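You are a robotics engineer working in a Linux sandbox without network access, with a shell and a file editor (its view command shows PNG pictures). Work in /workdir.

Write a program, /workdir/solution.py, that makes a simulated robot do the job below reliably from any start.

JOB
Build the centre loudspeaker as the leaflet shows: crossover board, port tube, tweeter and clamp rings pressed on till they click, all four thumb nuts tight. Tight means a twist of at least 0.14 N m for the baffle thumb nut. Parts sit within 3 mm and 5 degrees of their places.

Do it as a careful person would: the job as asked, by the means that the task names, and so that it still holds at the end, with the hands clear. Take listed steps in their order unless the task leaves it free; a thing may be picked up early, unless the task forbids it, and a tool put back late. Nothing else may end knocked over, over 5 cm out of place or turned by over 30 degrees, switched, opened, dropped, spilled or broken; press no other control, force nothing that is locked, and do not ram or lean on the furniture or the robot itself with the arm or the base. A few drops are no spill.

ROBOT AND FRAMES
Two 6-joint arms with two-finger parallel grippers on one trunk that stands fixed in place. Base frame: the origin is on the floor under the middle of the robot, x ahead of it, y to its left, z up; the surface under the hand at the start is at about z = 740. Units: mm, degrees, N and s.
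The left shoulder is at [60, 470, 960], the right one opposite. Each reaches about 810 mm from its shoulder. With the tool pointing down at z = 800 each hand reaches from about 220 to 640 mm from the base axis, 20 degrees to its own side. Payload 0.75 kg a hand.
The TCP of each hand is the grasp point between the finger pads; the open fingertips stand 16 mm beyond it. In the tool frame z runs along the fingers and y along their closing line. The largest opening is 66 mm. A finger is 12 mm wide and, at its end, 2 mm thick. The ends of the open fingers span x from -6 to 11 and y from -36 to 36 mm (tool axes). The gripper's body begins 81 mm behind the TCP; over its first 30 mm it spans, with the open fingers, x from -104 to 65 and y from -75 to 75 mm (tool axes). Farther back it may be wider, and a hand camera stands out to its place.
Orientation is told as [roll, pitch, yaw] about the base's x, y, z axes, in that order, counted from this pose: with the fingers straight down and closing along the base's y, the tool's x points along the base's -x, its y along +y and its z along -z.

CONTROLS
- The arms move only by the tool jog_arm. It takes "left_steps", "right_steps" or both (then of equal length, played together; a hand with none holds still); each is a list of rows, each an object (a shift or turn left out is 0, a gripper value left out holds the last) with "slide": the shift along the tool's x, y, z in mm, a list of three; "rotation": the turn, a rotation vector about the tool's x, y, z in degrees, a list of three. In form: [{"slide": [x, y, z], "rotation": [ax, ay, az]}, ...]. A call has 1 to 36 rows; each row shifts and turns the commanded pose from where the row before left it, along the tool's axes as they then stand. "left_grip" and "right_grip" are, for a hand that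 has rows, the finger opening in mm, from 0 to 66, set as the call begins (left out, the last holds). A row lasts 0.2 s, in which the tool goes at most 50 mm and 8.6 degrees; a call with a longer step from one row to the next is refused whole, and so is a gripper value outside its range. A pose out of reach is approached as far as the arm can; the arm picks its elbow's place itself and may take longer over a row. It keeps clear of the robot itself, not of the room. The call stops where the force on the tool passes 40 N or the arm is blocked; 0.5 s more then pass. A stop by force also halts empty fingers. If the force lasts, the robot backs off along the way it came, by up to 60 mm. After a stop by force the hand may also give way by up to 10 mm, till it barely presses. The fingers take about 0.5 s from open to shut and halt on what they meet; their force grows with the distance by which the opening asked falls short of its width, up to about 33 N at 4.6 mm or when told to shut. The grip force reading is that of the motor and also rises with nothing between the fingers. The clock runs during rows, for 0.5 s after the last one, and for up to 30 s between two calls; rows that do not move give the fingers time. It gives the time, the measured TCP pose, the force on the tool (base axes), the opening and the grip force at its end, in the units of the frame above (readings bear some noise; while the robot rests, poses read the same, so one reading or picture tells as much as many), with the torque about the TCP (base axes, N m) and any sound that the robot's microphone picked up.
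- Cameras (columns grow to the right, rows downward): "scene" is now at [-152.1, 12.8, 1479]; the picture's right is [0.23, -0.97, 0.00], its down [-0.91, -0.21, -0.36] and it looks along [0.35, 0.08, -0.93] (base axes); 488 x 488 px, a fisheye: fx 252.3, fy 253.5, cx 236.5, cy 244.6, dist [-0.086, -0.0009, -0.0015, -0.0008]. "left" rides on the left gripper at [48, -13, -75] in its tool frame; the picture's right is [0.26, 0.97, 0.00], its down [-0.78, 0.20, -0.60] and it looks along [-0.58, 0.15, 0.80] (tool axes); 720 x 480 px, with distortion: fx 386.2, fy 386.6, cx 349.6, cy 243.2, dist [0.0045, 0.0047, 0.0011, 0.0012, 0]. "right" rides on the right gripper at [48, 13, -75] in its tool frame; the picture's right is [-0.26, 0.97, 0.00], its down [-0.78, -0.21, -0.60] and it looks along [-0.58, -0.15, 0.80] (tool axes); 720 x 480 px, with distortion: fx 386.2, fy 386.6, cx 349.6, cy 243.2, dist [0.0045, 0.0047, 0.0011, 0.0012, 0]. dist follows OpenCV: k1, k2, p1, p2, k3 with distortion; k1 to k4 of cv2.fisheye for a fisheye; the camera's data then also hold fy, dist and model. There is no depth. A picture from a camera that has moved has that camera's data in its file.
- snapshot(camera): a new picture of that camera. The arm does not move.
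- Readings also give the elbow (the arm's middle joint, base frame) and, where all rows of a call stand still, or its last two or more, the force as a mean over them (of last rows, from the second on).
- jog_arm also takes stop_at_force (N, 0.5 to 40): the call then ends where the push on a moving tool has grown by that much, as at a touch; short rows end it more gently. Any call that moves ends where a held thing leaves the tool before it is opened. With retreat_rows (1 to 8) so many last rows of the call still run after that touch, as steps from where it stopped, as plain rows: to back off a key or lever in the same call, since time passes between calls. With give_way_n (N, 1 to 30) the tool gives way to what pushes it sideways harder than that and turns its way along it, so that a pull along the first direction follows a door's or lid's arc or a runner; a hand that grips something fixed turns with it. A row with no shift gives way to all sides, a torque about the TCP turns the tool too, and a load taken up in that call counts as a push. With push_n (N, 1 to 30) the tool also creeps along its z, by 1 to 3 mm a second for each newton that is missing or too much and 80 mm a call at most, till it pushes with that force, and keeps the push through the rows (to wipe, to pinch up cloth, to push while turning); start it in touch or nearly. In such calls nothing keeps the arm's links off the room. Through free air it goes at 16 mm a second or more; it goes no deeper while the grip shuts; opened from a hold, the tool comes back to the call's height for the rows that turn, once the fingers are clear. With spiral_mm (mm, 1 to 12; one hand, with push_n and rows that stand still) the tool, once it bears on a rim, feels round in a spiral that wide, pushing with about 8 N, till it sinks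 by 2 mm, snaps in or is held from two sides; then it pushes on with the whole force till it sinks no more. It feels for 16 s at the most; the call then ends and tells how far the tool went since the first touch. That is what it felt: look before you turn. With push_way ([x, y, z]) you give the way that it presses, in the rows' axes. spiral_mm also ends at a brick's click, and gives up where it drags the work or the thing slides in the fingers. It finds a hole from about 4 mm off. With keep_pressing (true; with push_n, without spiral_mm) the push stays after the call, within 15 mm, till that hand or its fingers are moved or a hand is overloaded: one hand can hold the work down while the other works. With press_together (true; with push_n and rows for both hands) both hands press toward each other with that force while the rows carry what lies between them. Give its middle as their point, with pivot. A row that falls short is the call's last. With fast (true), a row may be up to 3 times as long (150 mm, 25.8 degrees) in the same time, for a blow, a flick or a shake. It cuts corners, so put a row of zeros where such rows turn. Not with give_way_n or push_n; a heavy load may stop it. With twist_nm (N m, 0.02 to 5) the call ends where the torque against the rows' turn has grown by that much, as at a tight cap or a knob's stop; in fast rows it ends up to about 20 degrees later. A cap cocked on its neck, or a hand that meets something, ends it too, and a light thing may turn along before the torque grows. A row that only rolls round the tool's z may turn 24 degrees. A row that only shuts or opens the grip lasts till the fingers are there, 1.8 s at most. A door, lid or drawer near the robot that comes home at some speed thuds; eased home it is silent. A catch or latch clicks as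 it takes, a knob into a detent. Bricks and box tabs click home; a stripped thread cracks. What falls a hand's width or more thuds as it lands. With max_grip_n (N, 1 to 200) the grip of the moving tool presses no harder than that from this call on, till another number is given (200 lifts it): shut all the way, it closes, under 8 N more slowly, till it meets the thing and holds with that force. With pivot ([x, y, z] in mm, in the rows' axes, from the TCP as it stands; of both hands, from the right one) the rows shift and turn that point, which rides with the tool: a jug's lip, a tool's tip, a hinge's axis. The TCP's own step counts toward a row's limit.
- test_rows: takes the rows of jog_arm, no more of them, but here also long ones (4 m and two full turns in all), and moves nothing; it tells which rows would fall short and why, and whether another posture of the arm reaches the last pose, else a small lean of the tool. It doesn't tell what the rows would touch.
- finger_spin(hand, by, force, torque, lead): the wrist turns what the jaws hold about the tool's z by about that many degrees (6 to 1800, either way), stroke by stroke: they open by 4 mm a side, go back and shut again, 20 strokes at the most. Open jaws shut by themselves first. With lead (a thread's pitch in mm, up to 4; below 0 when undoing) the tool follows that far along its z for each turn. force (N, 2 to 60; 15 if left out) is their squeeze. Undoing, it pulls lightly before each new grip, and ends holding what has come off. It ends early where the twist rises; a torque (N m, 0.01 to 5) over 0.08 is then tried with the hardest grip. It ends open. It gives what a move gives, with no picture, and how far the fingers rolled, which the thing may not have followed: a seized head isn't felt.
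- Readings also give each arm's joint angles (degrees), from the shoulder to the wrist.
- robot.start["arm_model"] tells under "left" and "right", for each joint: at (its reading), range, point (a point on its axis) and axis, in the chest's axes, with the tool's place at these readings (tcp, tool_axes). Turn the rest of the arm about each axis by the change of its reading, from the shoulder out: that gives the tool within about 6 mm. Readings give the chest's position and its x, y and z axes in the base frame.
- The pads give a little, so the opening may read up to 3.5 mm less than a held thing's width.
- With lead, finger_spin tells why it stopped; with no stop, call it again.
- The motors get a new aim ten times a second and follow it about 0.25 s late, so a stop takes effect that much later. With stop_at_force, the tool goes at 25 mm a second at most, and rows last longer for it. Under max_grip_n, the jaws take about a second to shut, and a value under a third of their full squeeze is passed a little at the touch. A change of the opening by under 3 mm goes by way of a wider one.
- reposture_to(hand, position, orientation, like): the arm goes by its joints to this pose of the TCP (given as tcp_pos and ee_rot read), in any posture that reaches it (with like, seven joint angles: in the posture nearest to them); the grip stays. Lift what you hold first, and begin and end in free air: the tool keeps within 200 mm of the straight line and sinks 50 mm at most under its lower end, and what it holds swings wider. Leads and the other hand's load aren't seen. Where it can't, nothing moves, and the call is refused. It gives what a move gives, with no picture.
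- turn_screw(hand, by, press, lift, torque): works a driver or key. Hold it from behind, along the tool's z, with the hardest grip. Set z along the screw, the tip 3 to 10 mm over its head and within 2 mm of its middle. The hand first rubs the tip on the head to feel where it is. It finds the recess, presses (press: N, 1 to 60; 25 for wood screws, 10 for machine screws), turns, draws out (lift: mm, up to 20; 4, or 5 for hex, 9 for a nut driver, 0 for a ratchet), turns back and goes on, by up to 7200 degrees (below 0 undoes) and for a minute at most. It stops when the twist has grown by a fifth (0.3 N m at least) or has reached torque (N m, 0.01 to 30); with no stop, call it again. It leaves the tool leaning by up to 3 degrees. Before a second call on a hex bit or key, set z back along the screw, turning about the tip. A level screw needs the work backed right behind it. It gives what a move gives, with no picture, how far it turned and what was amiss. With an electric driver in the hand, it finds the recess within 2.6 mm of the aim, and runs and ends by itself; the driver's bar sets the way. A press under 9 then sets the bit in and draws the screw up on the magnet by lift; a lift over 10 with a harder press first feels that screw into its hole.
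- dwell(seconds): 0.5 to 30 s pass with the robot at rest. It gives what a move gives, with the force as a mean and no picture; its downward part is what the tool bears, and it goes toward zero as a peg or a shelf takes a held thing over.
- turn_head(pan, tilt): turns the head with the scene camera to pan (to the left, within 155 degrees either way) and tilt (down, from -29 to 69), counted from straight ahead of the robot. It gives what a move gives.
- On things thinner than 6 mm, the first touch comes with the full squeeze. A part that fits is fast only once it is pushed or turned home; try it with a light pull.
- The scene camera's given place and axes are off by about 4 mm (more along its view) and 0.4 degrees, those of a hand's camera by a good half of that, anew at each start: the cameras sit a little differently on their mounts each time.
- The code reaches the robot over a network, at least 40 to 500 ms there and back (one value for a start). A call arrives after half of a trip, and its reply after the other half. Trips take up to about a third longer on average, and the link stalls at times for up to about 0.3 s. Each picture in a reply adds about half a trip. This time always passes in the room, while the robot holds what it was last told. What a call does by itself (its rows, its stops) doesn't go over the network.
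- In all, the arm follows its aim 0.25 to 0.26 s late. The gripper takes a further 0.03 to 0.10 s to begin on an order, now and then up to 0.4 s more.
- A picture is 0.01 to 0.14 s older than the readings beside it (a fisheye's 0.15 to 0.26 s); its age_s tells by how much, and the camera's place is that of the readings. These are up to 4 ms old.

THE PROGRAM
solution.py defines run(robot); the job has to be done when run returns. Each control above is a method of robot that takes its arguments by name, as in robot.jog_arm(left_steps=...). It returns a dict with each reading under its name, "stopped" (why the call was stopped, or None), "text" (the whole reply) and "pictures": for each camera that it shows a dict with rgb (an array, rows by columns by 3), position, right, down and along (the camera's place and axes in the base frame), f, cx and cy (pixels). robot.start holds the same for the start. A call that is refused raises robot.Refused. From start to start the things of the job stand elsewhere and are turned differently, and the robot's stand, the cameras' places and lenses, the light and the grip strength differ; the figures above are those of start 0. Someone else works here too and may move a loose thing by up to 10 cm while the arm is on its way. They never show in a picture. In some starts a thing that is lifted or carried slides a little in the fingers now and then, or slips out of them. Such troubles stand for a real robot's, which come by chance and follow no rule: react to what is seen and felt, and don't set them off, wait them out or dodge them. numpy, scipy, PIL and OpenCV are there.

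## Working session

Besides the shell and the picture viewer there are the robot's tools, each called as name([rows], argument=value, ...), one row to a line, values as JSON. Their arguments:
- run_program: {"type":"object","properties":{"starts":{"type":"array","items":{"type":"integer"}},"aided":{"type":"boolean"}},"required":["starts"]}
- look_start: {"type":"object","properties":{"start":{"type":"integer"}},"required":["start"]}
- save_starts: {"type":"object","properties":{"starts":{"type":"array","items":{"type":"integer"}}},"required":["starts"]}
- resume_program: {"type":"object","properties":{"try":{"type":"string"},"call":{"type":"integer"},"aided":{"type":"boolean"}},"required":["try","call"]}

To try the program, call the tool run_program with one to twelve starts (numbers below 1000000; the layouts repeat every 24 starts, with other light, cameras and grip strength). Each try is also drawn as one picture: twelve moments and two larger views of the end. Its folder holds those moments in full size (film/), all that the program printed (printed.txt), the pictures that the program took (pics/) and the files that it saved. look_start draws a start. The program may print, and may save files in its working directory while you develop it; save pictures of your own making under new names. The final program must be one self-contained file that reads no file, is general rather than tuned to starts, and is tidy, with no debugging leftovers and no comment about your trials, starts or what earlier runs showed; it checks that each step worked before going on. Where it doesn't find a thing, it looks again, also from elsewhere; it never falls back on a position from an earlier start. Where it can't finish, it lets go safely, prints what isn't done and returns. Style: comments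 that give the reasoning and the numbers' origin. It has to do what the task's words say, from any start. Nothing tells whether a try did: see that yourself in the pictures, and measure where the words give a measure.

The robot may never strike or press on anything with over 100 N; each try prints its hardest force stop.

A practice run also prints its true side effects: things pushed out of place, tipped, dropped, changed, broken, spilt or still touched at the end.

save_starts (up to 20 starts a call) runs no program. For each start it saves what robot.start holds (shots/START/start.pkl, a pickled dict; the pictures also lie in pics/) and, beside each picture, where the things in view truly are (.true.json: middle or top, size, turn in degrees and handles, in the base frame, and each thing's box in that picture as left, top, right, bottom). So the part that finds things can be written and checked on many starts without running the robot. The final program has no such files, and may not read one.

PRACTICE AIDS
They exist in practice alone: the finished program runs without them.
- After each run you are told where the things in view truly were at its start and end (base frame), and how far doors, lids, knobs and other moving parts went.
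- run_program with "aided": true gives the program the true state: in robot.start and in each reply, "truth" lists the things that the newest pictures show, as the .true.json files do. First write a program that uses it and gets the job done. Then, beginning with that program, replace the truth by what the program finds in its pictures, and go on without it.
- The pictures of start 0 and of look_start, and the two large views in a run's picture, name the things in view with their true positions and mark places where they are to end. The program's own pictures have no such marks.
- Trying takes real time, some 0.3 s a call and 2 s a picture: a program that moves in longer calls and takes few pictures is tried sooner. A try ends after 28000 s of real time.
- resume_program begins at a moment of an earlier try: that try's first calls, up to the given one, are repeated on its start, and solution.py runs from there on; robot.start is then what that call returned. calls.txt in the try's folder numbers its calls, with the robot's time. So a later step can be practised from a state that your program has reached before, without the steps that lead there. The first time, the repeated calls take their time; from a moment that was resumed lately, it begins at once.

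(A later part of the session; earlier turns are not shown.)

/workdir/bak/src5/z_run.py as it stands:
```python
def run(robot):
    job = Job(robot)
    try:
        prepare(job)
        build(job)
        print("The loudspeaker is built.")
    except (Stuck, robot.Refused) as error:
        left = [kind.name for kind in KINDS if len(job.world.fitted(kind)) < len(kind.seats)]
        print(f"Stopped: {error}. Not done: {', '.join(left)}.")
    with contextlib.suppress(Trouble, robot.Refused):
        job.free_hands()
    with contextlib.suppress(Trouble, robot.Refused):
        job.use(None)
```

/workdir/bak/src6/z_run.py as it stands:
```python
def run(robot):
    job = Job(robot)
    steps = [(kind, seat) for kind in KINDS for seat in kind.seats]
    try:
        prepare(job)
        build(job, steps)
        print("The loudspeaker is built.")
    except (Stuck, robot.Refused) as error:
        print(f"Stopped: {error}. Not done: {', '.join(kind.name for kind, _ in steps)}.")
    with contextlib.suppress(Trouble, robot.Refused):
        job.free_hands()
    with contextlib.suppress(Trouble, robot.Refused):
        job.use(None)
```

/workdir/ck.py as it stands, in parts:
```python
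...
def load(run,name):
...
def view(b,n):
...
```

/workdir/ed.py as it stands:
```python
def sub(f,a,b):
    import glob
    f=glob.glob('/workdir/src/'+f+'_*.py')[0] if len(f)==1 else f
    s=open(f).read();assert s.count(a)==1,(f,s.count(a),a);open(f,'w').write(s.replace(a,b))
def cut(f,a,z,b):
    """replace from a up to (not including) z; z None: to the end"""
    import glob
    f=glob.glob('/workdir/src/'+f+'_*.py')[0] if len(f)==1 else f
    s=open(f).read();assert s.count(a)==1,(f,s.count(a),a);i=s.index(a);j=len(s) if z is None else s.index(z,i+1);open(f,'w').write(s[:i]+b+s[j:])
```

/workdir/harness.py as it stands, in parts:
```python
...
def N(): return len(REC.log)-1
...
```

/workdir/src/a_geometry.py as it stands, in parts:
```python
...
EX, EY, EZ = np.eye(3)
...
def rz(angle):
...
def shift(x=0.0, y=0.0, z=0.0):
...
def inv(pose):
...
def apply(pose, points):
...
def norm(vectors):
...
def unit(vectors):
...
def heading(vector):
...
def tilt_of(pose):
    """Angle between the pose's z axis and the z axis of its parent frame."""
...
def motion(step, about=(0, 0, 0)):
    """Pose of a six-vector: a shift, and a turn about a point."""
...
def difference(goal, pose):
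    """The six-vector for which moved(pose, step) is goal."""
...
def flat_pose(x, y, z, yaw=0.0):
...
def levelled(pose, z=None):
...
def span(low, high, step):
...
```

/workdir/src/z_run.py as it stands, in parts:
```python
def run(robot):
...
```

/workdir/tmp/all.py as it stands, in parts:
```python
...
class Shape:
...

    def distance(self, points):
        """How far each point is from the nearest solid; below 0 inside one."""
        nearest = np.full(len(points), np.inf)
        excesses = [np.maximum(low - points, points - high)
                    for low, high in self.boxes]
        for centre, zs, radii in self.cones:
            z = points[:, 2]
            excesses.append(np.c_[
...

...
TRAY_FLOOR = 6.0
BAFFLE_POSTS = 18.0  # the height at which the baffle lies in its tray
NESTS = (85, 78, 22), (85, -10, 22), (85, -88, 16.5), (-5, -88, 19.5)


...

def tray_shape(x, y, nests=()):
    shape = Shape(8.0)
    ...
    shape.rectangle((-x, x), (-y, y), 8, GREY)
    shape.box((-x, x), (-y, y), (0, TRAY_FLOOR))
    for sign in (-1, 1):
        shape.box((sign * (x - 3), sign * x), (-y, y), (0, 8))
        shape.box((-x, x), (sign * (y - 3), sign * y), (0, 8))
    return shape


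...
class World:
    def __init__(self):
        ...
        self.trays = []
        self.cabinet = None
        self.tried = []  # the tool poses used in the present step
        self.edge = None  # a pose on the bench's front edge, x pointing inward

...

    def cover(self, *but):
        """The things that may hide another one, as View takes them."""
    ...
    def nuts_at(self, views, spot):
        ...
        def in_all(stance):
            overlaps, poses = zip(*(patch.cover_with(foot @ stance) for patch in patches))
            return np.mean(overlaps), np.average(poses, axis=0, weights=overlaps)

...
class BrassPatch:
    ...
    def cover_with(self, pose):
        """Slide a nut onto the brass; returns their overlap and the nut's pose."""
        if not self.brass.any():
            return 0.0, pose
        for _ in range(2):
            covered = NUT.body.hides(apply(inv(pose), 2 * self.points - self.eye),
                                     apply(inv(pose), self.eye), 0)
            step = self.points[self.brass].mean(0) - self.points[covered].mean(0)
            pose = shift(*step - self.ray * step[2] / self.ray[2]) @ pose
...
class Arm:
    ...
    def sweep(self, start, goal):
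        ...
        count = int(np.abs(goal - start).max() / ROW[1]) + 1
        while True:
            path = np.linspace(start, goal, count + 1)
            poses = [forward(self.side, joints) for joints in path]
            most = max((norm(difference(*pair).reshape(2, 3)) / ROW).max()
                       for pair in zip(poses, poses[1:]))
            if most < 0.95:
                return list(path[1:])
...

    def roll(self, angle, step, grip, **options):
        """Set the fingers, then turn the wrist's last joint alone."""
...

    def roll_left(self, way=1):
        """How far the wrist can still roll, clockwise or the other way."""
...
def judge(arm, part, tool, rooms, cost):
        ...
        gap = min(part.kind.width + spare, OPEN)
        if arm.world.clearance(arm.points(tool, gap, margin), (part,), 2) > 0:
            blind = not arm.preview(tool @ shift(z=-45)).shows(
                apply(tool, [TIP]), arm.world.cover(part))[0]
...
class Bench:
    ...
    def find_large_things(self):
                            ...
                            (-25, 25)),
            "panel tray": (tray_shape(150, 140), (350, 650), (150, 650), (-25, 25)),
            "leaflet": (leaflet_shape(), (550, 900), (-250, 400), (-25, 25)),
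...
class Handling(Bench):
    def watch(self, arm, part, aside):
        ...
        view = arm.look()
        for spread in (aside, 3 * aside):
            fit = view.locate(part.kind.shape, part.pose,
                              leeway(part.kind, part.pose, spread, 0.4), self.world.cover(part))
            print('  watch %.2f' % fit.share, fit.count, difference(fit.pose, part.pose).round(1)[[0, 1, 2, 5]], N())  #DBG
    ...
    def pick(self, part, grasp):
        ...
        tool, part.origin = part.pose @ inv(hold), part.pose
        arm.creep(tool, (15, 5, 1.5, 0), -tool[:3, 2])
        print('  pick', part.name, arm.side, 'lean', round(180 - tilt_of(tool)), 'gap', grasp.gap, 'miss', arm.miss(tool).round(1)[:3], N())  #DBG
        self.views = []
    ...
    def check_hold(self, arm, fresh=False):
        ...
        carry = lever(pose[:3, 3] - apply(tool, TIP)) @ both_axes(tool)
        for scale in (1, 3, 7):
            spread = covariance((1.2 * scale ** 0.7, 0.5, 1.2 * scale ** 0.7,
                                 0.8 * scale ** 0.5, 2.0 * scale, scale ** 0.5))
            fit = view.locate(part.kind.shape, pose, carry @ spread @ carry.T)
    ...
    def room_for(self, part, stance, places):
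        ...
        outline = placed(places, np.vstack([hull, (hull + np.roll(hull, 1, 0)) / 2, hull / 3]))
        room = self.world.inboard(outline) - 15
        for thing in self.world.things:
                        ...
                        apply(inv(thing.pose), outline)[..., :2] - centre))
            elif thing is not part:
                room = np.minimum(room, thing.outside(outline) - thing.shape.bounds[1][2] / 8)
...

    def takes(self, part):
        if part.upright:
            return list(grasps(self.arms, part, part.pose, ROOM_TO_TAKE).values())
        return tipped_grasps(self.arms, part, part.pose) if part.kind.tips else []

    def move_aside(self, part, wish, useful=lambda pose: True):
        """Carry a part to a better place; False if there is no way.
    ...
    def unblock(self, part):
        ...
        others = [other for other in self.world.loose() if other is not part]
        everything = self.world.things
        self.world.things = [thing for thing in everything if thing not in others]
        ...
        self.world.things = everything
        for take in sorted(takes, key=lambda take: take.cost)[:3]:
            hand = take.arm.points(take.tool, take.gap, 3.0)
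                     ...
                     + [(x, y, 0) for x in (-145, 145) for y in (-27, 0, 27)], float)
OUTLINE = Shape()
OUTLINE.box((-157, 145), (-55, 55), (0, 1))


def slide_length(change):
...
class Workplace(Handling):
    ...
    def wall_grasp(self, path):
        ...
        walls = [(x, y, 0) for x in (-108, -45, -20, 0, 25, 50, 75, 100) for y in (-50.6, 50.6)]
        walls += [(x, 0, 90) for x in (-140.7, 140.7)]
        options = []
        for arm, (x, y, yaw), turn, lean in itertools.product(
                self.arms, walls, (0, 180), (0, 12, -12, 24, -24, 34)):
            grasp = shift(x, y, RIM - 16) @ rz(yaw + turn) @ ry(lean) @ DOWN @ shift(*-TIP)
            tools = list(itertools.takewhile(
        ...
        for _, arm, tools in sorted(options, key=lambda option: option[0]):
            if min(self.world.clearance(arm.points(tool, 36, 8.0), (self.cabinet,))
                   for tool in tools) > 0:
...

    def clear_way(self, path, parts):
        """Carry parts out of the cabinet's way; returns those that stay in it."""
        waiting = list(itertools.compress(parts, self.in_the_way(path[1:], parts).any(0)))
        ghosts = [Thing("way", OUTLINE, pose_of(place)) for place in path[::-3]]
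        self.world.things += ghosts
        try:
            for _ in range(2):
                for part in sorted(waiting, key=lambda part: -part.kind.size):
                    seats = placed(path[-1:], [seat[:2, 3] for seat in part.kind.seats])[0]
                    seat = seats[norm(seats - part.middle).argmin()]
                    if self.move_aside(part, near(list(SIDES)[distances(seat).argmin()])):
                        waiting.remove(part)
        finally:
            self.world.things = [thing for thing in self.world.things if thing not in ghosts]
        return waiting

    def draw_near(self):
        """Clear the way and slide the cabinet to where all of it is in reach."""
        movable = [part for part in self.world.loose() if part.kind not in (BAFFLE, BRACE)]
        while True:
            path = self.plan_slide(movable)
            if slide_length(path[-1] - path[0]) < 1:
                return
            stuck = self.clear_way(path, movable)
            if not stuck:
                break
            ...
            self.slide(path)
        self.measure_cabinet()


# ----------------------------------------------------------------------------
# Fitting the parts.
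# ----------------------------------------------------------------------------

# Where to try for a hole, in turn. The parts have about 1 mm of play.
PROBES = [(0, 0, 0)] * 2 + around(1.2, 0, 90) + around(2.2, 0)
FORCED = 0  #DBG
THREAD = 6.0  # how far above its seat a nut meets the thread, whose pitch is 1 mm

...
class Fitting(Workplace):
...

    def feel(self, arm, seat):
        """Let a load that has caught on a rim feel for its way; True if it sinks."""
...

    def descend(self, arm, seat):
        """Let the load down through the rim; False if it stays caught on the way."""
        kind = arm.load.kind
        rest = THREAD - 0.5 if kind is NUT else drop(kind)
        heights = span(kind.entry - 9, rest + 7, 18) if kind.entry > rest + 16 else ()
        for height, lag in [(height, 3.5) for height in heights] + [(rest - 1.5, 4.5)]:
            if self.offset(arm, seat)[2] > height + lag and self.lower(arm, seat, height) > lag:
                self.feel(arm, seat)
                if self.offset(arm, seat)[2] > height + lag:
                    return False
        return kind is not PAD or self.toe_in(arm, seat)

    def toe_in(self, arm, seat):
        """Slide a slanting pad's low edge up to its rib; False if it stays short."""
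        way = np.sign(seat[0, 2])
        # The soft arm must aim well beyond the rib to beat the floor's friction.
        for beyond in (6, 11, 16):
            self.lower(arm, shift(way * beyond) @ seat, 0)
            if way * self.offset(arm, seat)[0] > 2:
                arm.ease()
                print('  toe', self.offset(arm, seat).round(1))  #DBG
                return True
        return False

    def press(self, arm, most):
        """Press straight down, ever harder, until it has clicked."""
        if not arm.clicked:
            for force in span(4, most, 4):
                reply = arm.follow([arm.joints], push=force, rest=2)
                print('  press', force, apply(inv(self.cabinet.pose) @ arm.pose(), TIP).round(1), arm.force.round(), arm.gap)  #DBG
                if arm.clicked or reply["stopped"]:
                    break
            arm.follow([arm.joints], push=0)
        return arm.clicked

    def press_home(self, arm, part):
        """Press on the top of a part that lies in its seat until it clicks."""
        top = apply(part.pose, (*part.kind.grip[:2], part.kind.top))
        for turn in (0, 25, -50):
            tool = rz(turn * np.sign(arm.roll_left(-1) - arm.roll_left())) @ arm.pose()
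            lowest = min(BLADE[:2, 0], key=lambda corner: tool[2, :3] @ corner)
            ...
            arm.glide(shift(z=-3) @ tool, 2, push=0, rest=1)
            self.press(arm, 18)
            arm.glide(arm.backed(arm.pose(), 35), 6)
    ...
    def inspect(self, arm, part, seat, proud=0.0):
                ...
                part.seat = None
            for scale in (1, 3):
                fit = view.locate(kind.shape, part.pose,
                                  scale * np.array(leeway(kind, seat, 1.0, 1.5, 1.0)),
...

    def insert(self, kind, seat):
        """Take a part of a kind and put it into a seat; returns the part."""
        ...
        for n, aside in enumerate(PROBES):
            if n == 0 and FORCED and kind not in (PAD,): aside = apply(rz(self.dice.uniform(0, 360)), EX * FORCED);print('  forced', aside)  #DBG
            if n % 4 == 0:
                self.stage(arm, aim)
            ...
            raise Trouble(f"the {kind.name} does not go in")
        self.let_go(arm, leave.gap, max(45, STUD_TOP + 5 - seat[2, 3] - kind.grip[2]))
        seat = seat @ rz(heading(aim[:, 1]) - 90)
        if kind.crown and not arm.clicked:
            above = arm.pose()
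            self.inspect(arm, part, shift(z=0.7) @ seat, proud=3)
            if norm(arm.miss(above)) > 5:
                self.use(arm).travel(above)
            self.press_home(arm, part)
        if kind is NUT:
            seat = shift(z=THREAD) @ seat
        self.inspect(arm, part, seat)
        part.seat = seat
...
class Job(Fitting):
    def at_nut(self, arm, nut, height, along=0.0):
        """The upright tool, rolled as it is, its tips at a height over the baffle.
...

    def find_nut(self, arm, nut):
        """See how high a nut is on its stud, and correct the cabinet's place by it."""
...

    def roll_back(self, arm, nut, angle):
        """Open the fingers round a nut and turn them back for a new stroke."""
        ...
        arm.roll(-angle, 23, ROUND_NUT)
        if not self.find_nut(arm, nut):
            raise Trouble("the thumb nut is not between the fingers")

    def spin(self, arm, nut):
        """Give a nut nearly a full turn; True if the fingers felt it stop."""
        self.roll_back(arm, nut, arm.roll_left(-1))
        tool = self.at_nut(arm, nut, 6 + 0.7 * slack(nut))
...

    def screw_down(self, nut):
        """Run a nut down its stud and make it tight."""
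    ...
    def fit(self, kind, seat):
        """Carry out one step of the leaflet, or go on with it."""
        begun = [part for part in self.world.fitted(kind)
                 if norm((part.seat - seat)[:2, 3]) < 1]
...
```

View /workdir/tmp/m.png

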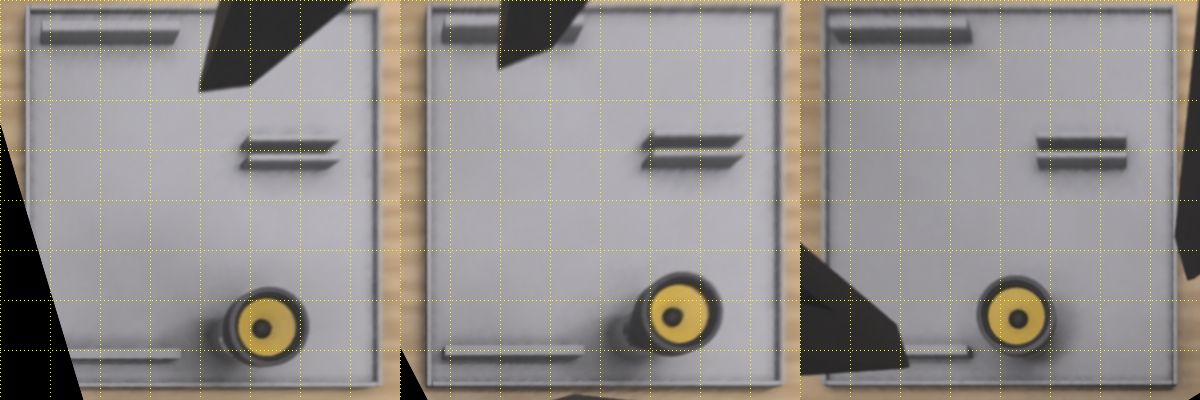

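```bash
cd /workdir; cat > e4.py <<'EOF'
from ed import *
# trays
sub('b','''    def distance(self, points):
        """How far each point is from the nearest solid; below 0 inside one."""''','''    def distance(self, points, first=0):
        """How far points are from the solids, from the first box on; below 0 inside."""''')
sub('b','''                    for low, high in self.boxes]
        for centre, zs, radii in self.cones:
            z =''','''                    for low, high in self.boxes[first:]]
        for centre, zs, radii in self.cones:
            z =''')
sub('f','''BAFFLE_POSTS = 18.0  # the height at which the baffle lies in its tray
NESTS = (85, 78, 22), (85, -10, 22), (85, -88, 16.5), (-5, -88, 19.5)
''','''# The driver tray's nests (x, y, radius), and the panel tray's bars (xs, ys).
NESTS = (85, 78, 22), (85, -10, 22), (85, -88, 16.5), (-5, -88, 19.5)
BARS = ((-130, -124), (20, 130)), ((124, 130), (20, 130)), ((24, 42), (-100, -30))
BAR_TOP = 18.0
''')
sub('k','BAFFLE_POSTS','BAR_TOP')
sub('k','tray_shape(150, 140)','tray_shape(150, 140, bars=BARS)')
sub('f','def tray_shape(x, y, nests=()):','''def tray_shape(x, y, nests=(), bars=()):
    """A tray of these half sizes; its first box is its floor."""''')
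sub('f','''    shape.box((-x, x), (-y, y), (0, TRAY_FLOOR))
''','''    shape.box((-x, x), (-y, y), (0, TRAY_FLOOR))
    for bar in bars:
        shape.box(*bar, (TRAY_FLOOR, BAR_TOP))
''')
sub('h','''    def cover(self''','''    def from_kerbs(self, points):
        """How far points are from the trays' rims, nests and bars."""
        return np.min([tray.shape.distance(apply(inv(tray.pose), points.reshape(-1, 3)), 1)
                       for tray in self.trays], axis=0).reshape(points.shape[:-1])

    @contextlib.contextmanager
    def supposing(self, more=(), less=()):
        """Plan for a while as if some things were there and others were not."""
        self.things = [thing for thing in self.things if thing not in less] + list(more)
        try:
            yield
        finally:
            self.things = [thing for thing in self.things if thing not in more] + list(less)

    def cover(self''')
sub('j','''        if arm.world.clearance(arm.points(tool, gap, margin), (part,), 2) > 0:
''','''        if arm.world.clearance(arm.points(tool, gap, margin), (part,), 2) <= 0:
            continue
        # Fingers that shut on a tray's rim, being 3 mm too low, swing the tray round.
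        shutting = np.vstack([arm.points(tool, opening, margin)
                              for opening in span(part.kind.width, gap, 6)]) - 3 * EZ
        if (arm.world.from_kerbs(shutting[shutting[:, 2] < TABLE + BAR_TOP + 2]) > 1.3).all():
''')
cut('l','''        room = self.world.inboard(outline) - 15''','''            elif thing is not part''','''        room = np.minimum(self.world.inboard(outline) - 15,
                          self.world.from_kerbs(outline + 7 * EZ) + 5)
        for thing in self.world.things:
            if thing in self.world.trays:
                inside = np.sign(thing.outside(self.world.ground(places)))[:, None]
                room = np.minimum(room, inside * thing.outside(outline) + 6)
''')
cut('l','''    def takes(self, part):''','''        return tipped_grasps''','''    def takes(self, part):
        """The grasps for carrying a part; higher up if a tray's rim is in the way."""
        if part.upright:
            return list((grasps(self.arms, part, part.pose, ROOM_TO_TAKE) or grasps(
                self.arms, part, shift(z=3.5) @ part.pose, ROOM_TO_TAKE)).values())
''')
cut('l','''        everything = self.world.things''','''        for take in sorted(takes''','''        with self.world.supposing(less=others):
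            takes = self.takes(part)
''')
# last creep step does not cross the shoulder's band
sub('l','''        arm.creep(tool, (15, 5, 1.5, 0), -tool[:3, 2])
''','''        arm.creep(tool, (15, 5, 2), -tool[:3, 2])
        arm.glide(tool, push=0)
''')
# watch: it may lie aslant on something
sub('l','''        for spread in (aside, 3 * aside):
            fit = view.locate(part.kind.shape, part.pose,
                              leeway(part.kind, part.pose, spread, 0.4), self.world.cover(part))''','''        # The last spread is for a part that has come to lie on the edge of something.
        for spread in ((aside, 0.4), (3 * aside, 0.4), (aside, 3, 5)):
            fit = view.locate(part.kind.shape, part.pose,
                              leeway(part.kind, part.pose, *spread), self.world.cover(part))''')
sub('l','''        for scale in (1, 3, 7):
            spread = covariance((1.2 * scale ** 0.7, 0.5, 1.2 * scale ** 0.7,
                                 0.8 * scale ** 0.5, 2.0 * scale, scale ** 0.5))''','''        # The brace is seen edge on, and the pads tell its plane better than the picture.
        play = 0.25 if part.kind is BRACE else 1.0
        for scale in (1, 3, 7):
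            slide, rock = 1.2 * scale ** 0.7, play * scale ** 0.5
            spread = covariance((slide, play / 2, slide, 0.8 * rock, 2.0 * scale, rock))''')
sub('h','''        if not self.brass.any():
            return 0.0, pose
''','')
sub('h','''            step = self.points[self.brass]''','''            if not (covered.any() and self.brass.any()):
                return 0.0, pose
            step = self.points[self.brass]''')
sub('h','weights=overlaps)','weights=np.add(overlaps, 1e-6))')
# cabinet
cut('m','''    def clear_way(''','''    def draw_near''','''    def clear_way(self, path, parts):
        """Carry parts out of the cabinet's way; returns those that stay in it."""
        arrived = Thing("cabinet", outline_shape(12, STUD_TOP), pose_of(path[-1]))
        way = [Thing("way", outline_shape(0, 1), pose_of(place)) for place in path[::-3]]

        def still_free(part, pose):
            """Whether a hand could take a part at a pose with the cabinet beside it."""
            if arrived.outside(pose[:3, 3]) > 70:
                return True
            with self.world.supposing([arrived], [self.cabinet]):
                return bool(grasps(self.arms, part, pose, ROOM_TO_TAKE))

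        waiting = [part for part, hit in zip(parts, self.in_the_way(path[1:], parts).any(0))
                   if hit or not still_free(part, part.pose)]
        with self.world.supposing(way):
            for _ in range(2):
                for part in sorted(waiting, key=lambda part: -part.kind.size):
                    seats = placed(path[-1:], [seat[:2, 3] for seat in part.kind.seats])[0]
                    seat = seats[norm(seats - part.middle).argmin()]
                    if self.move_aside(part, near(list(SIDES)[distances(seat).argmin()]),
                                       functools.partial(still_free, part)):
                        waiting.remove(part)
        return waiting

''')
sub('m','''OUTLINE = Shape()
OUTLINE.box((-157, 145), (-55, 55), (0, 1))

''','''

def outline_shape(margin, height):
    """A box over the cabinet's outline, with a margin all round."""
    shape = Shape()
    shape.box((-157 - margin, 145 + margin), (-55 - margin, 55 + margin), (0, height))
    return shape

''')
sub('m','''        walls += [(x, 0, 90) for x in (-140.7, 140.7)]
''','''        walls += [(x, 0, 90) for x in (-140.7, 140.7)]
        closed, height = self.world.fitted(BAFFLE), RIM - 16
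        if closed:
            walls, height = [(*BAFFLE.grip[:2], 90)], RIM + BAFFLE.grip[2]
''')
sub('m','shift(x, y, RIM - 16)','shift(x, y, height)')
sub('m','36, 8.0), (self.cabinet,))','36, 8.0), (self.cabinet, *closed))')
sub('m','''        while True:
            path = self.plan_slide(movable)
            if slide_length(path[-1] - path[0]) < 1:
                return
''','''        while True:
            path = self.plan_slide(movable)
            self.station = path[-1]
            if slide_length(path[-1] - path[0]) < 1:
                return
''')
sub('m','''        self.measure_cabinet()
''','''        self.measure_cabinet()

    def keep_station(self):
        """Slide the cabinet back if the work on the nuts has pushed it off its place."""
        if (self.world.fitted(BAFFLE) and not self.world.fitted(TWEETER)
                and slide_length(place_of(self.cabinet.pose) - self.station) > 25):
            self.draw_near()
''')
sub('k','''        self.cabinet = None
''','''        self.cabinet = None
        self.station = None  # the place where the cabinet is worked on
''')
# arm: turn about the pads
cut('i','    def roll(self','    def roll_left','''    def roll(self, angle, **options):
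        """Turn about the line from the wrist to the fingertips, by the wrist alone."""
        start, axis = forward(self.side, self.joints), unit(TIP + HAND * EZ)
        return self.follow([inverse(self.side, start @ motion(np.r_[0, 0, 0, axis * part], TIP))
                            for part in np.linspace(0, angle, int(abs(angle) / 7.5) + 2)[1:]],
                           touching=True, **options)

''')
cut('n','    def feel(','    def press(','''    def descend(self, arm, seat):
        """Let the load down through the rim; False if it catches on the way."""
        kind = arm.load.kind
        rest = THREAD - 0.5 if kind is NUT else drop(kind)
        # The first steps are short, lest a part that has caught turn in the fingers.
        for height in kind.entry - np.array([7, 13, 27, 42, 57]):
            if height > rest + 5 and self.lower(arm, seat, height) > 3.5:
                return False
        if self.lower(arm, seat, rest - 1.5) > 4.5 and kind is BOARD and not arm.clicked:
            # Its holes have least play, and it is held firmly enough to be rubbed round.
            arm.jog([], rest=2, push_n=6, spiral_mm=3,
                    push_way=list(-forward(arm.side, arm.joints)[2, :3]))
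            arm.relax()
            print('  feel', self.offset(arm, seat).round(1), arm.force.round(), N())  #DBG
        if kind is NUT and self.offset(arm, seat)[2] < rest + 3:
            # It might as well have tipped and gone down beside the stud.
            self.look_at_both(arm, seat)
            print('  on stud', self.offset(arm, seat).round(1))  #DBG
            if norm(self.offset(arm, seat)[:2]) > 4.5 or tilt_of(arm.load.pose) > 10:
                return False
        return arm.clicked or self.offset(arm, seat)[2] < rest + 3

    def touch(self, arm, part, gap, turn=0):
        """Set the fingertips on a part's top; how much higher it is than believed."""
        top = apply(part.pose, (*part.kind.grip[:2], part.kind.top))
        tool = levelled(part.pose) @ inv(arm.hold)
        tool = rz(turn * np.sign(arm.roll_left(-1) - arm.roll_left())) @ tool
        lowest = min(BLADE[:2, 0], key=lambda corner: tool[2, :3] @ corner)
        point = TIP + (lowest - TIP) * min((180 - tilt_of(tool)) / 10, 1)
        tool = shift(*top - apply(tool, point)) @ tool
        if norm(arm.miss(tool)[:2]) > 45:
            self.use(arm).travel(arm.backed(tool, 80))
        arm.glide(shift(z=20) @ tool, grip=gap)
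        arm.creep(tool, (9, 5, 3))
        arm.glide(shift(z=-3) @ tool, 2, push=0, rest=1)
        print('  touch', (-arm.miss(tool)[:3]).round(1), arm.force.round(), N())  #DBG
        return -arm.miss(tool)[2]

    def bed_in(self, arm, pad, aim, gap):
        """Push a pad that was let go aslant up to its rib, till it feels flat."""
        tool = self.over(arm, aim, 0.5)
        way = np.sign(aim[0, 2]) * self.cabinet.pose[:3, 0]
        for beyond in np.add((4.5, 7, 10), (gap - PAD.width) / 2):
            arm.glide(tool, 6)
            arm.creep(tool, (beyond - 2, beyond, beyond, 0), way)
            arm.glide(arm.backed(tool, 35), 6)
            # A pad that still lies on a rib is 5 mm higher under one finger.
            high = self.touch(arm, pad, 22) > 2
            arm.glide(arm.backed(tool, 35), 6)
            arm.glide(arm.backed(tool, 80), grip=gap)
            if not high:
                return
        raise Trouble("the felt pad does not lie flat")

''')
cut('n','''        top = apply(part.pose, (*part.kind.grip[:2], part.kind.top))
        for turn''','''            self.press(arm, 18)''','''        for turn in (0, 25, -25):
            self.touch(arm, part, 2 * part.kind.crown - 2, turn)
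''')
cut('n','''            for scale in (1, 3):
                fit = view.locate(kind.shape, part.pose,''','''    def insert(''','''            for spread in ((1, 1.5, 1), (1.5, 5, 4), (5, 3, 3)):
                fit = view.locate(kind.shape, part.pose, leeway(kind, seat, *spread),
                                  self.world.cover(part, *self.world.things * (kind is BAFFLE)))
                miss = difference(inv(self.cabinet.pose) @ fit.pose, seat)
                print('  seen %.2f' % fit.share, fit.count, miss.round(1), N())  #DBG
                # The task allows 3 mm and 5 degrees, and a seat leaves less play than
                # that. So a part that has missed it shows by lying high or aslant.
                if (fit.good(max(best.share - 0.05, 0.66), 12) and miss[2] < 2.2 + proud
                        and norm(miss[3:]) < 3.5 + proud and norm(miss[:2]) < 5):
                    part.pose = fit.pose if miss[2] > 2.2 else part.pose
                    return
                best = fit if fit.good(best.share, 12) else best
        if best.good(0.66, 12):
            part.pose = best.pose
            raise Trouble(f"the {part.name} did not go all the way in")
        raise Lost(part, "is not to be seen in its place")

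''')
sub('n','''            if n == 0 and FORCED and kind not in (PAD,): aside = apply(rz(self.dice.uniform(0, 360)), EX * FORCED);print('  forced', aside)  #DBG
''','')
sub('n','FORCED = 0  #DBG\n','')
cut('n','''        self.let_go(arm, leave.gap, max(45''','''        if kind is NUT:
            seat = shift(z=THREAD)''','''        seat = seat @ rz(heading(aim[:, 1]) - 90)
        self.let_go(arm, leave.gap,
                    0 if kind is PAD else max(45, STUD_TOP + 5 - seat[2, 3] - kind.grip[2]))
        part.pose = self.cabinet.pose @ seat
        if kind is PAD:
            self.bed_in(arm, part, aim, leave.gap)
        if kind.crown and not arm.clicked:
            self.inspect(arm, part, shift(z=0.7) @ seat, proud=8)
            self.press_home(arm, part)
''')
cut('n','''    def at_nut(''','''    def find_nut''','''    def at_nut(self, arm, nut, height):
        """The upright tool, rolled as it is, its tips at a height over the baffle."""
        return (flat_pose(*apply(self.cabinet.pose, (*nut.seat[:2, 3], FRONT + height)),
                          heading((arm.pose() @ DOWN)[:, 0])) @ DOWN @ shift(*-TIP))

''')
cut('n','''    def roll_back(''','''    def screw_down''','''    def roll_back(self, arm, nut, angle, height):
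        """Open the fingers, turn them back for a new stroke and set them round a nut."""
        arm.grip(ROUND_NUT)
        # The hand sinks a little as it rolls; its tips must not sweep the baffle.
        if arm.miss(self.at_nut(arm, nut, 4))[2] > 0:
            arm.glide(self.at_nut(arm, nut, 9))
        arm.roll(-angle)
        if not self.find_nut(arm, nut) or norm(arm.miss(self.at_nut(arm, nut, 0))[:2]) > 6:
            raise Trouble("the thumb nut is not between the fingers")
        tool = self.at_nut(arm, nut, height + 0.7 * slack(nut))
        for _ in range(3):
            if norm(arm.miss(tool)[:2]) > 0.9 or abs(arm.miss(tool)[2]) > 1.7:
                arm.glide(tool)

    def spin(self, arm, nut):
        """Give a nut nearly a full turn; True if the fingers felt it stop."""
        self.roll_back(arm, nut, arm.roll_left(-1), 6)
        nut.seat = shift(z=-min(arm.roll_left() / 360, slack(nut))) @ nut.seat
        self.move_cabinet(self.cabinet.pose)
        # A squeeze of about 4 N turns a free nut, and lets it sink in the fingers.
        arm.grip(NUT.width - 1.7)
        return bool(arm.roll(arm.roll_left(), twist_nm=0.07)["stopped"])

    def tighten(self, arm, nut):
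        """Twist a nut with the full grip; False if it still turns freely."""
        self.roll_back(arm, nut, max(220 - arm.roll_left(), 0), 3.5)
        arm.grip(0)
        twists = []
        # The twist comes and goes as the pads ride over the knurl.
        while sum(np.greater(twists, TIGHT)) < 2 and arm.gap > NUT.width - 3:
            arm.roll(7)
            twists.append(arm.twist)
            if len(twists) > (26 if max(twists) > 0.14 else 5):
                break
        print('  twists', np.round(twists, 2), arm.gap, N())  #DBG
        arm.grip(ROUND_NUT)
        return sum(np.greater(twists, TIGHT)) == 2

''')
sub('n','''        if not self.find_nut(arm, nut):
            raise Lost(nut, "is not on its stud")
''','''        if not self.find_nut(arm, nut):
            seat = nut.seat
            self.inspect(arm, nut, seat, proud=THREAD)
            nut.seat = seat
            raise Trouble("the thumb nut is hard to make out")
''')
sub('n','''        begun = [part''','''        self.keep_station()
        begun = [part''')
EOF
python3 e4.py && python3 build.py final; grep -n "^def span" -A6 src/a_geometry.py; grep -n "^def levelled" -A6 src/a_geometry.py; grep -n "^def motion" -A8 src/a_geometry.py;  grep -n "^def batched" -A8 src/a_geometry.py; cat t25.py | head -40
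```

```text
139:def span(low, high, step):
140-    """Evenly spaced values from low to high, at most step apart."""
141-    return np.linspace(low, high, int(np.ceil(abs(high - low) / step)) + 1)
142-
143-
110:def levelled(pose, z=None):
111-    """The pose with its tilt taken out, and put at height z if given."""
112-    return flat_pose(*pose[:2, 3], pose[2, 3] if z is None else z,
113-                     heading(pose[:, 0]))
114-
115-
116-def lever(offset):
88:def motion(step, about=(0, 0, 0)):
89-    """Pose of a six-vector: a shift, and a turn about a point."""
90-    pose = rot(step[3:6])
91-    about = np.asarray(about, float)
92-    pose[:3, 3] = about + step[:3] - pose[:3, :3] @ about
93-    return pose
94-
95-
96-def moved(pose, step):
133:def batched(function, rows):
134-    """A function's results for many rows, reckoned in batches to spare memory."""
135-    return np.concatenate([function(some)
136-                           for some in np.array_split(rows, len(rows) // 4000 + 1)])
137-
138-
139-def span(low, high, step):
140-    """Evenly spaced values from low to high, at most step apart."""
141-    return np.linspace(low, high, int(np.ceil(abs(high - low) / step)) + 1)
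from dev import *
LAY=pickle.load(open('tmp/layouts.pkl','rb'));NM={'board':BOARD,'brace':BRACE,'pad':PAD,'nut':NUT,'tweeter':TWEETER,'tube':TUBE,'woofer':WOOFER,'ring':RING,'front':BAFFLE}
class Rb: pass
def make(st,cls):
    r=Rb();r.start=pickle.load(open(f'shots/{st}/start.pkl','rb'));b=cls(r);T=LAY[st];g=lambda n:[t for t in T if n in t['name']];P=lambda t,a=0:flat_pose(*t['centre'][:2],740,t['yaw']+a);W=b.world
    pan=P(g('panel')[0],90) if g('panel') else P(g('front')[0])@shift(0,-75);dr=P(g('driver')[0],90) if g('driver') else shift(round((pan[0,3]-430)/50)*50+420,round((pan[1,3]-395)/50)*50-240,740)
    W.trays=[Thing('d',tray_shape(135,125,NESTS),dr),Thing('p',tray_shape(150,140),pan)];b.cabinet=Thing('cab',CABINET,truecab(T));W.edge=shift(round((dr[0,3]-420)/50)*50+230,0,740)
    W.things=W.trays+[b.cabinet,Thing('l',leaflet_shape(),shift(W.edge[0,3]+460,pan[1,3]-330,740))]+[Part(K,tpose(t)@shift(z=4*(20<t['tilt']<160))@lying(K,min((0,*K.tips),key=lambda a:abs(a-t['tilt'])))) for n,K in NM.items() for t in g(n) if 'foot_top_z' in t];b.world.edge
    for a in b.arms:a.sample.free=clear_of_fingers(a.sample,a.mount,66)
    return b
if __name__=='__main__':
  for st in range(24):
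    b=make(st,Workplace);t0=time.time();p=b.plan_slide();t1=time.time()
    try: arm,tool,n=b.wall_grasp(p);w=(arm.side,n,len(p),apply(inv(b.cabinet.pose)@tool,TIP)[:2].round(),round(180-tilt_of(tool)))
    except Trouble: w=None
    print(st,'e%d'%b.world.edge[0,3],p[0].round(),p[-1].round(),'strain %.1f'%b.strain(p[-1:])[0],distances(placed(p[-1:],STUDS)).min(0).max().round(),'way',b.in_the_way(p).any(0).sum(),*w or '-','%.1f'%(t1-t0),end=' ')
    b.cabinet.pose=pose_of(p[-1]);b.world.things=[t for t in b.world.things if not isinstance(t,Part) or t.kind in(BAFFLE,BRACE)]
    for K in (BOARD,BRACE,BAFFLE):
        part=(b.world.parts(K) or [Part(K,shift(0,0,0))])[0];L=grasps(b.arms,part,b.cabinet.pose@K.seats[0],ROOM_TO_LEAVE);pr=best_pair(grasps(b.arms,part,part.pose,ROOM_TO_TAKE) if K is not BOARD else L,L)
        print(pr and '%s%d/%.0f'%(pr[1].arm.side[0],round(180-tilt_of(pr[1].tool)),pr[1].cost),end=' ')
    print()
```

```bash
cd /workdir && ls && wc -l src/* && cat build.py && cat expF.py && df -h . | tail -1
```

```text
bak
base0.py
build.py
ck.py
dev.py
e1.py
e2.py
e3.py
e4.py
ed.py
exp1.py
exp2.py
exp3.py
exp4.py
exp5.py
exp6.py
exp7.py
exp8.py
exp9.py
expF.py
expG.py
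harness.py
kinsim.py
last.sh
lg.sh
montage.py
pics
pr.py
replay.py
runs
shots
show.py
showlog.py
solution.py
src
start0
sum.sh
t1.py
t10.py
t11.py
t12.py
t13.py
t14.py
t15.py
t16.py
t16b.py
t17.py
t18.py
t19.py
t2.py
t20.py
t21.py
t22.py
t23.py
t23b.py
t24.py
t25.py
t26.py
t27.py
t28.py
t29.py
t3.py
t30.py
t31.py
t32.py
t33.py
t34.py
t35.py
t36.py
t37.py
t38.py
t39.py
t4.py
t40.py
t41.py
t42.py
t43.py
t44.py
t45.py
t46.py
t47.py
t48.py
t49.py
t5.py
t50.py
t51.py
t52.py
t6.py
t7.py
t8.py
t9.py
tmp
   143 src/a_geometry.py
   164 src/b_shapes.py
    75 src/c_kinematics.py
   302 src/d_view.py
    63 src/e_gripper.py
   237 src/f_parts.py
    86 src/g_calibration.py
   268 src/h_world.py
   311 src/i_arm.py
    88 src/j_grasps.py
   276 src/k_bench.py
   283 src/l_handling.py
   230 src/m_cabinet.py
   364 src/n_job.py
    37 src/o_steps.py
    13 src/z_run.py
  2940 total
"""build.py EXP [RUN CHECKPOINT] -> solution.py ; build.py final"""
import glob,sys,pickle,base64,zlib
src=''.join(open(f).read() for f in sorted(glob.glob('/workdir/src/[a-y]_*.py')))
if sys.argv[1]=='final': src=''.join(l for l in (src+open('/workdir/src/z_run.py').read()).splitlines(True) if '#DBG' not in l)
else:
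    state=''
    if len(sys.argv)>2:
        L=pickle.load(open(f'/workdir/runs/{sys.argv[2]}/log.pkl','rb'));off=int(open(f'/workdir/runs/{sys.argv[2]}/calls.txt').readlines()[-1].split()[0])-len(L['log'])+1
        c=[c for c in L['check'] if sys.argv[3] in (c[0],str(c[1]))][0]
        state=base64.b64encode(zlib.compress(c[2])).decode();print('call',c[1]+off)
    src+=open('/workdir/harness.py').read()+open(sys.argv[1]).read()+'\nSTATE=%r\n'%state
compile(src,'solution.py','exec');open('/workdir/solution.py','w').write(src)
def body(robot):
    job=restore()
    if not job: job=Job(robot);prepare(job)
    elif not job.world.fitted() and job.strain(place_of(job.cabinet.pose)[None])[0]>20: persist(job,job.draw_near)
    build(job,[(k,s) for k in KINDS for s in k.seats][len(job.world.fitted()):]);print('DONE');job.use(None)
/dev/vda        252G  6.3G   75G   8% /
```

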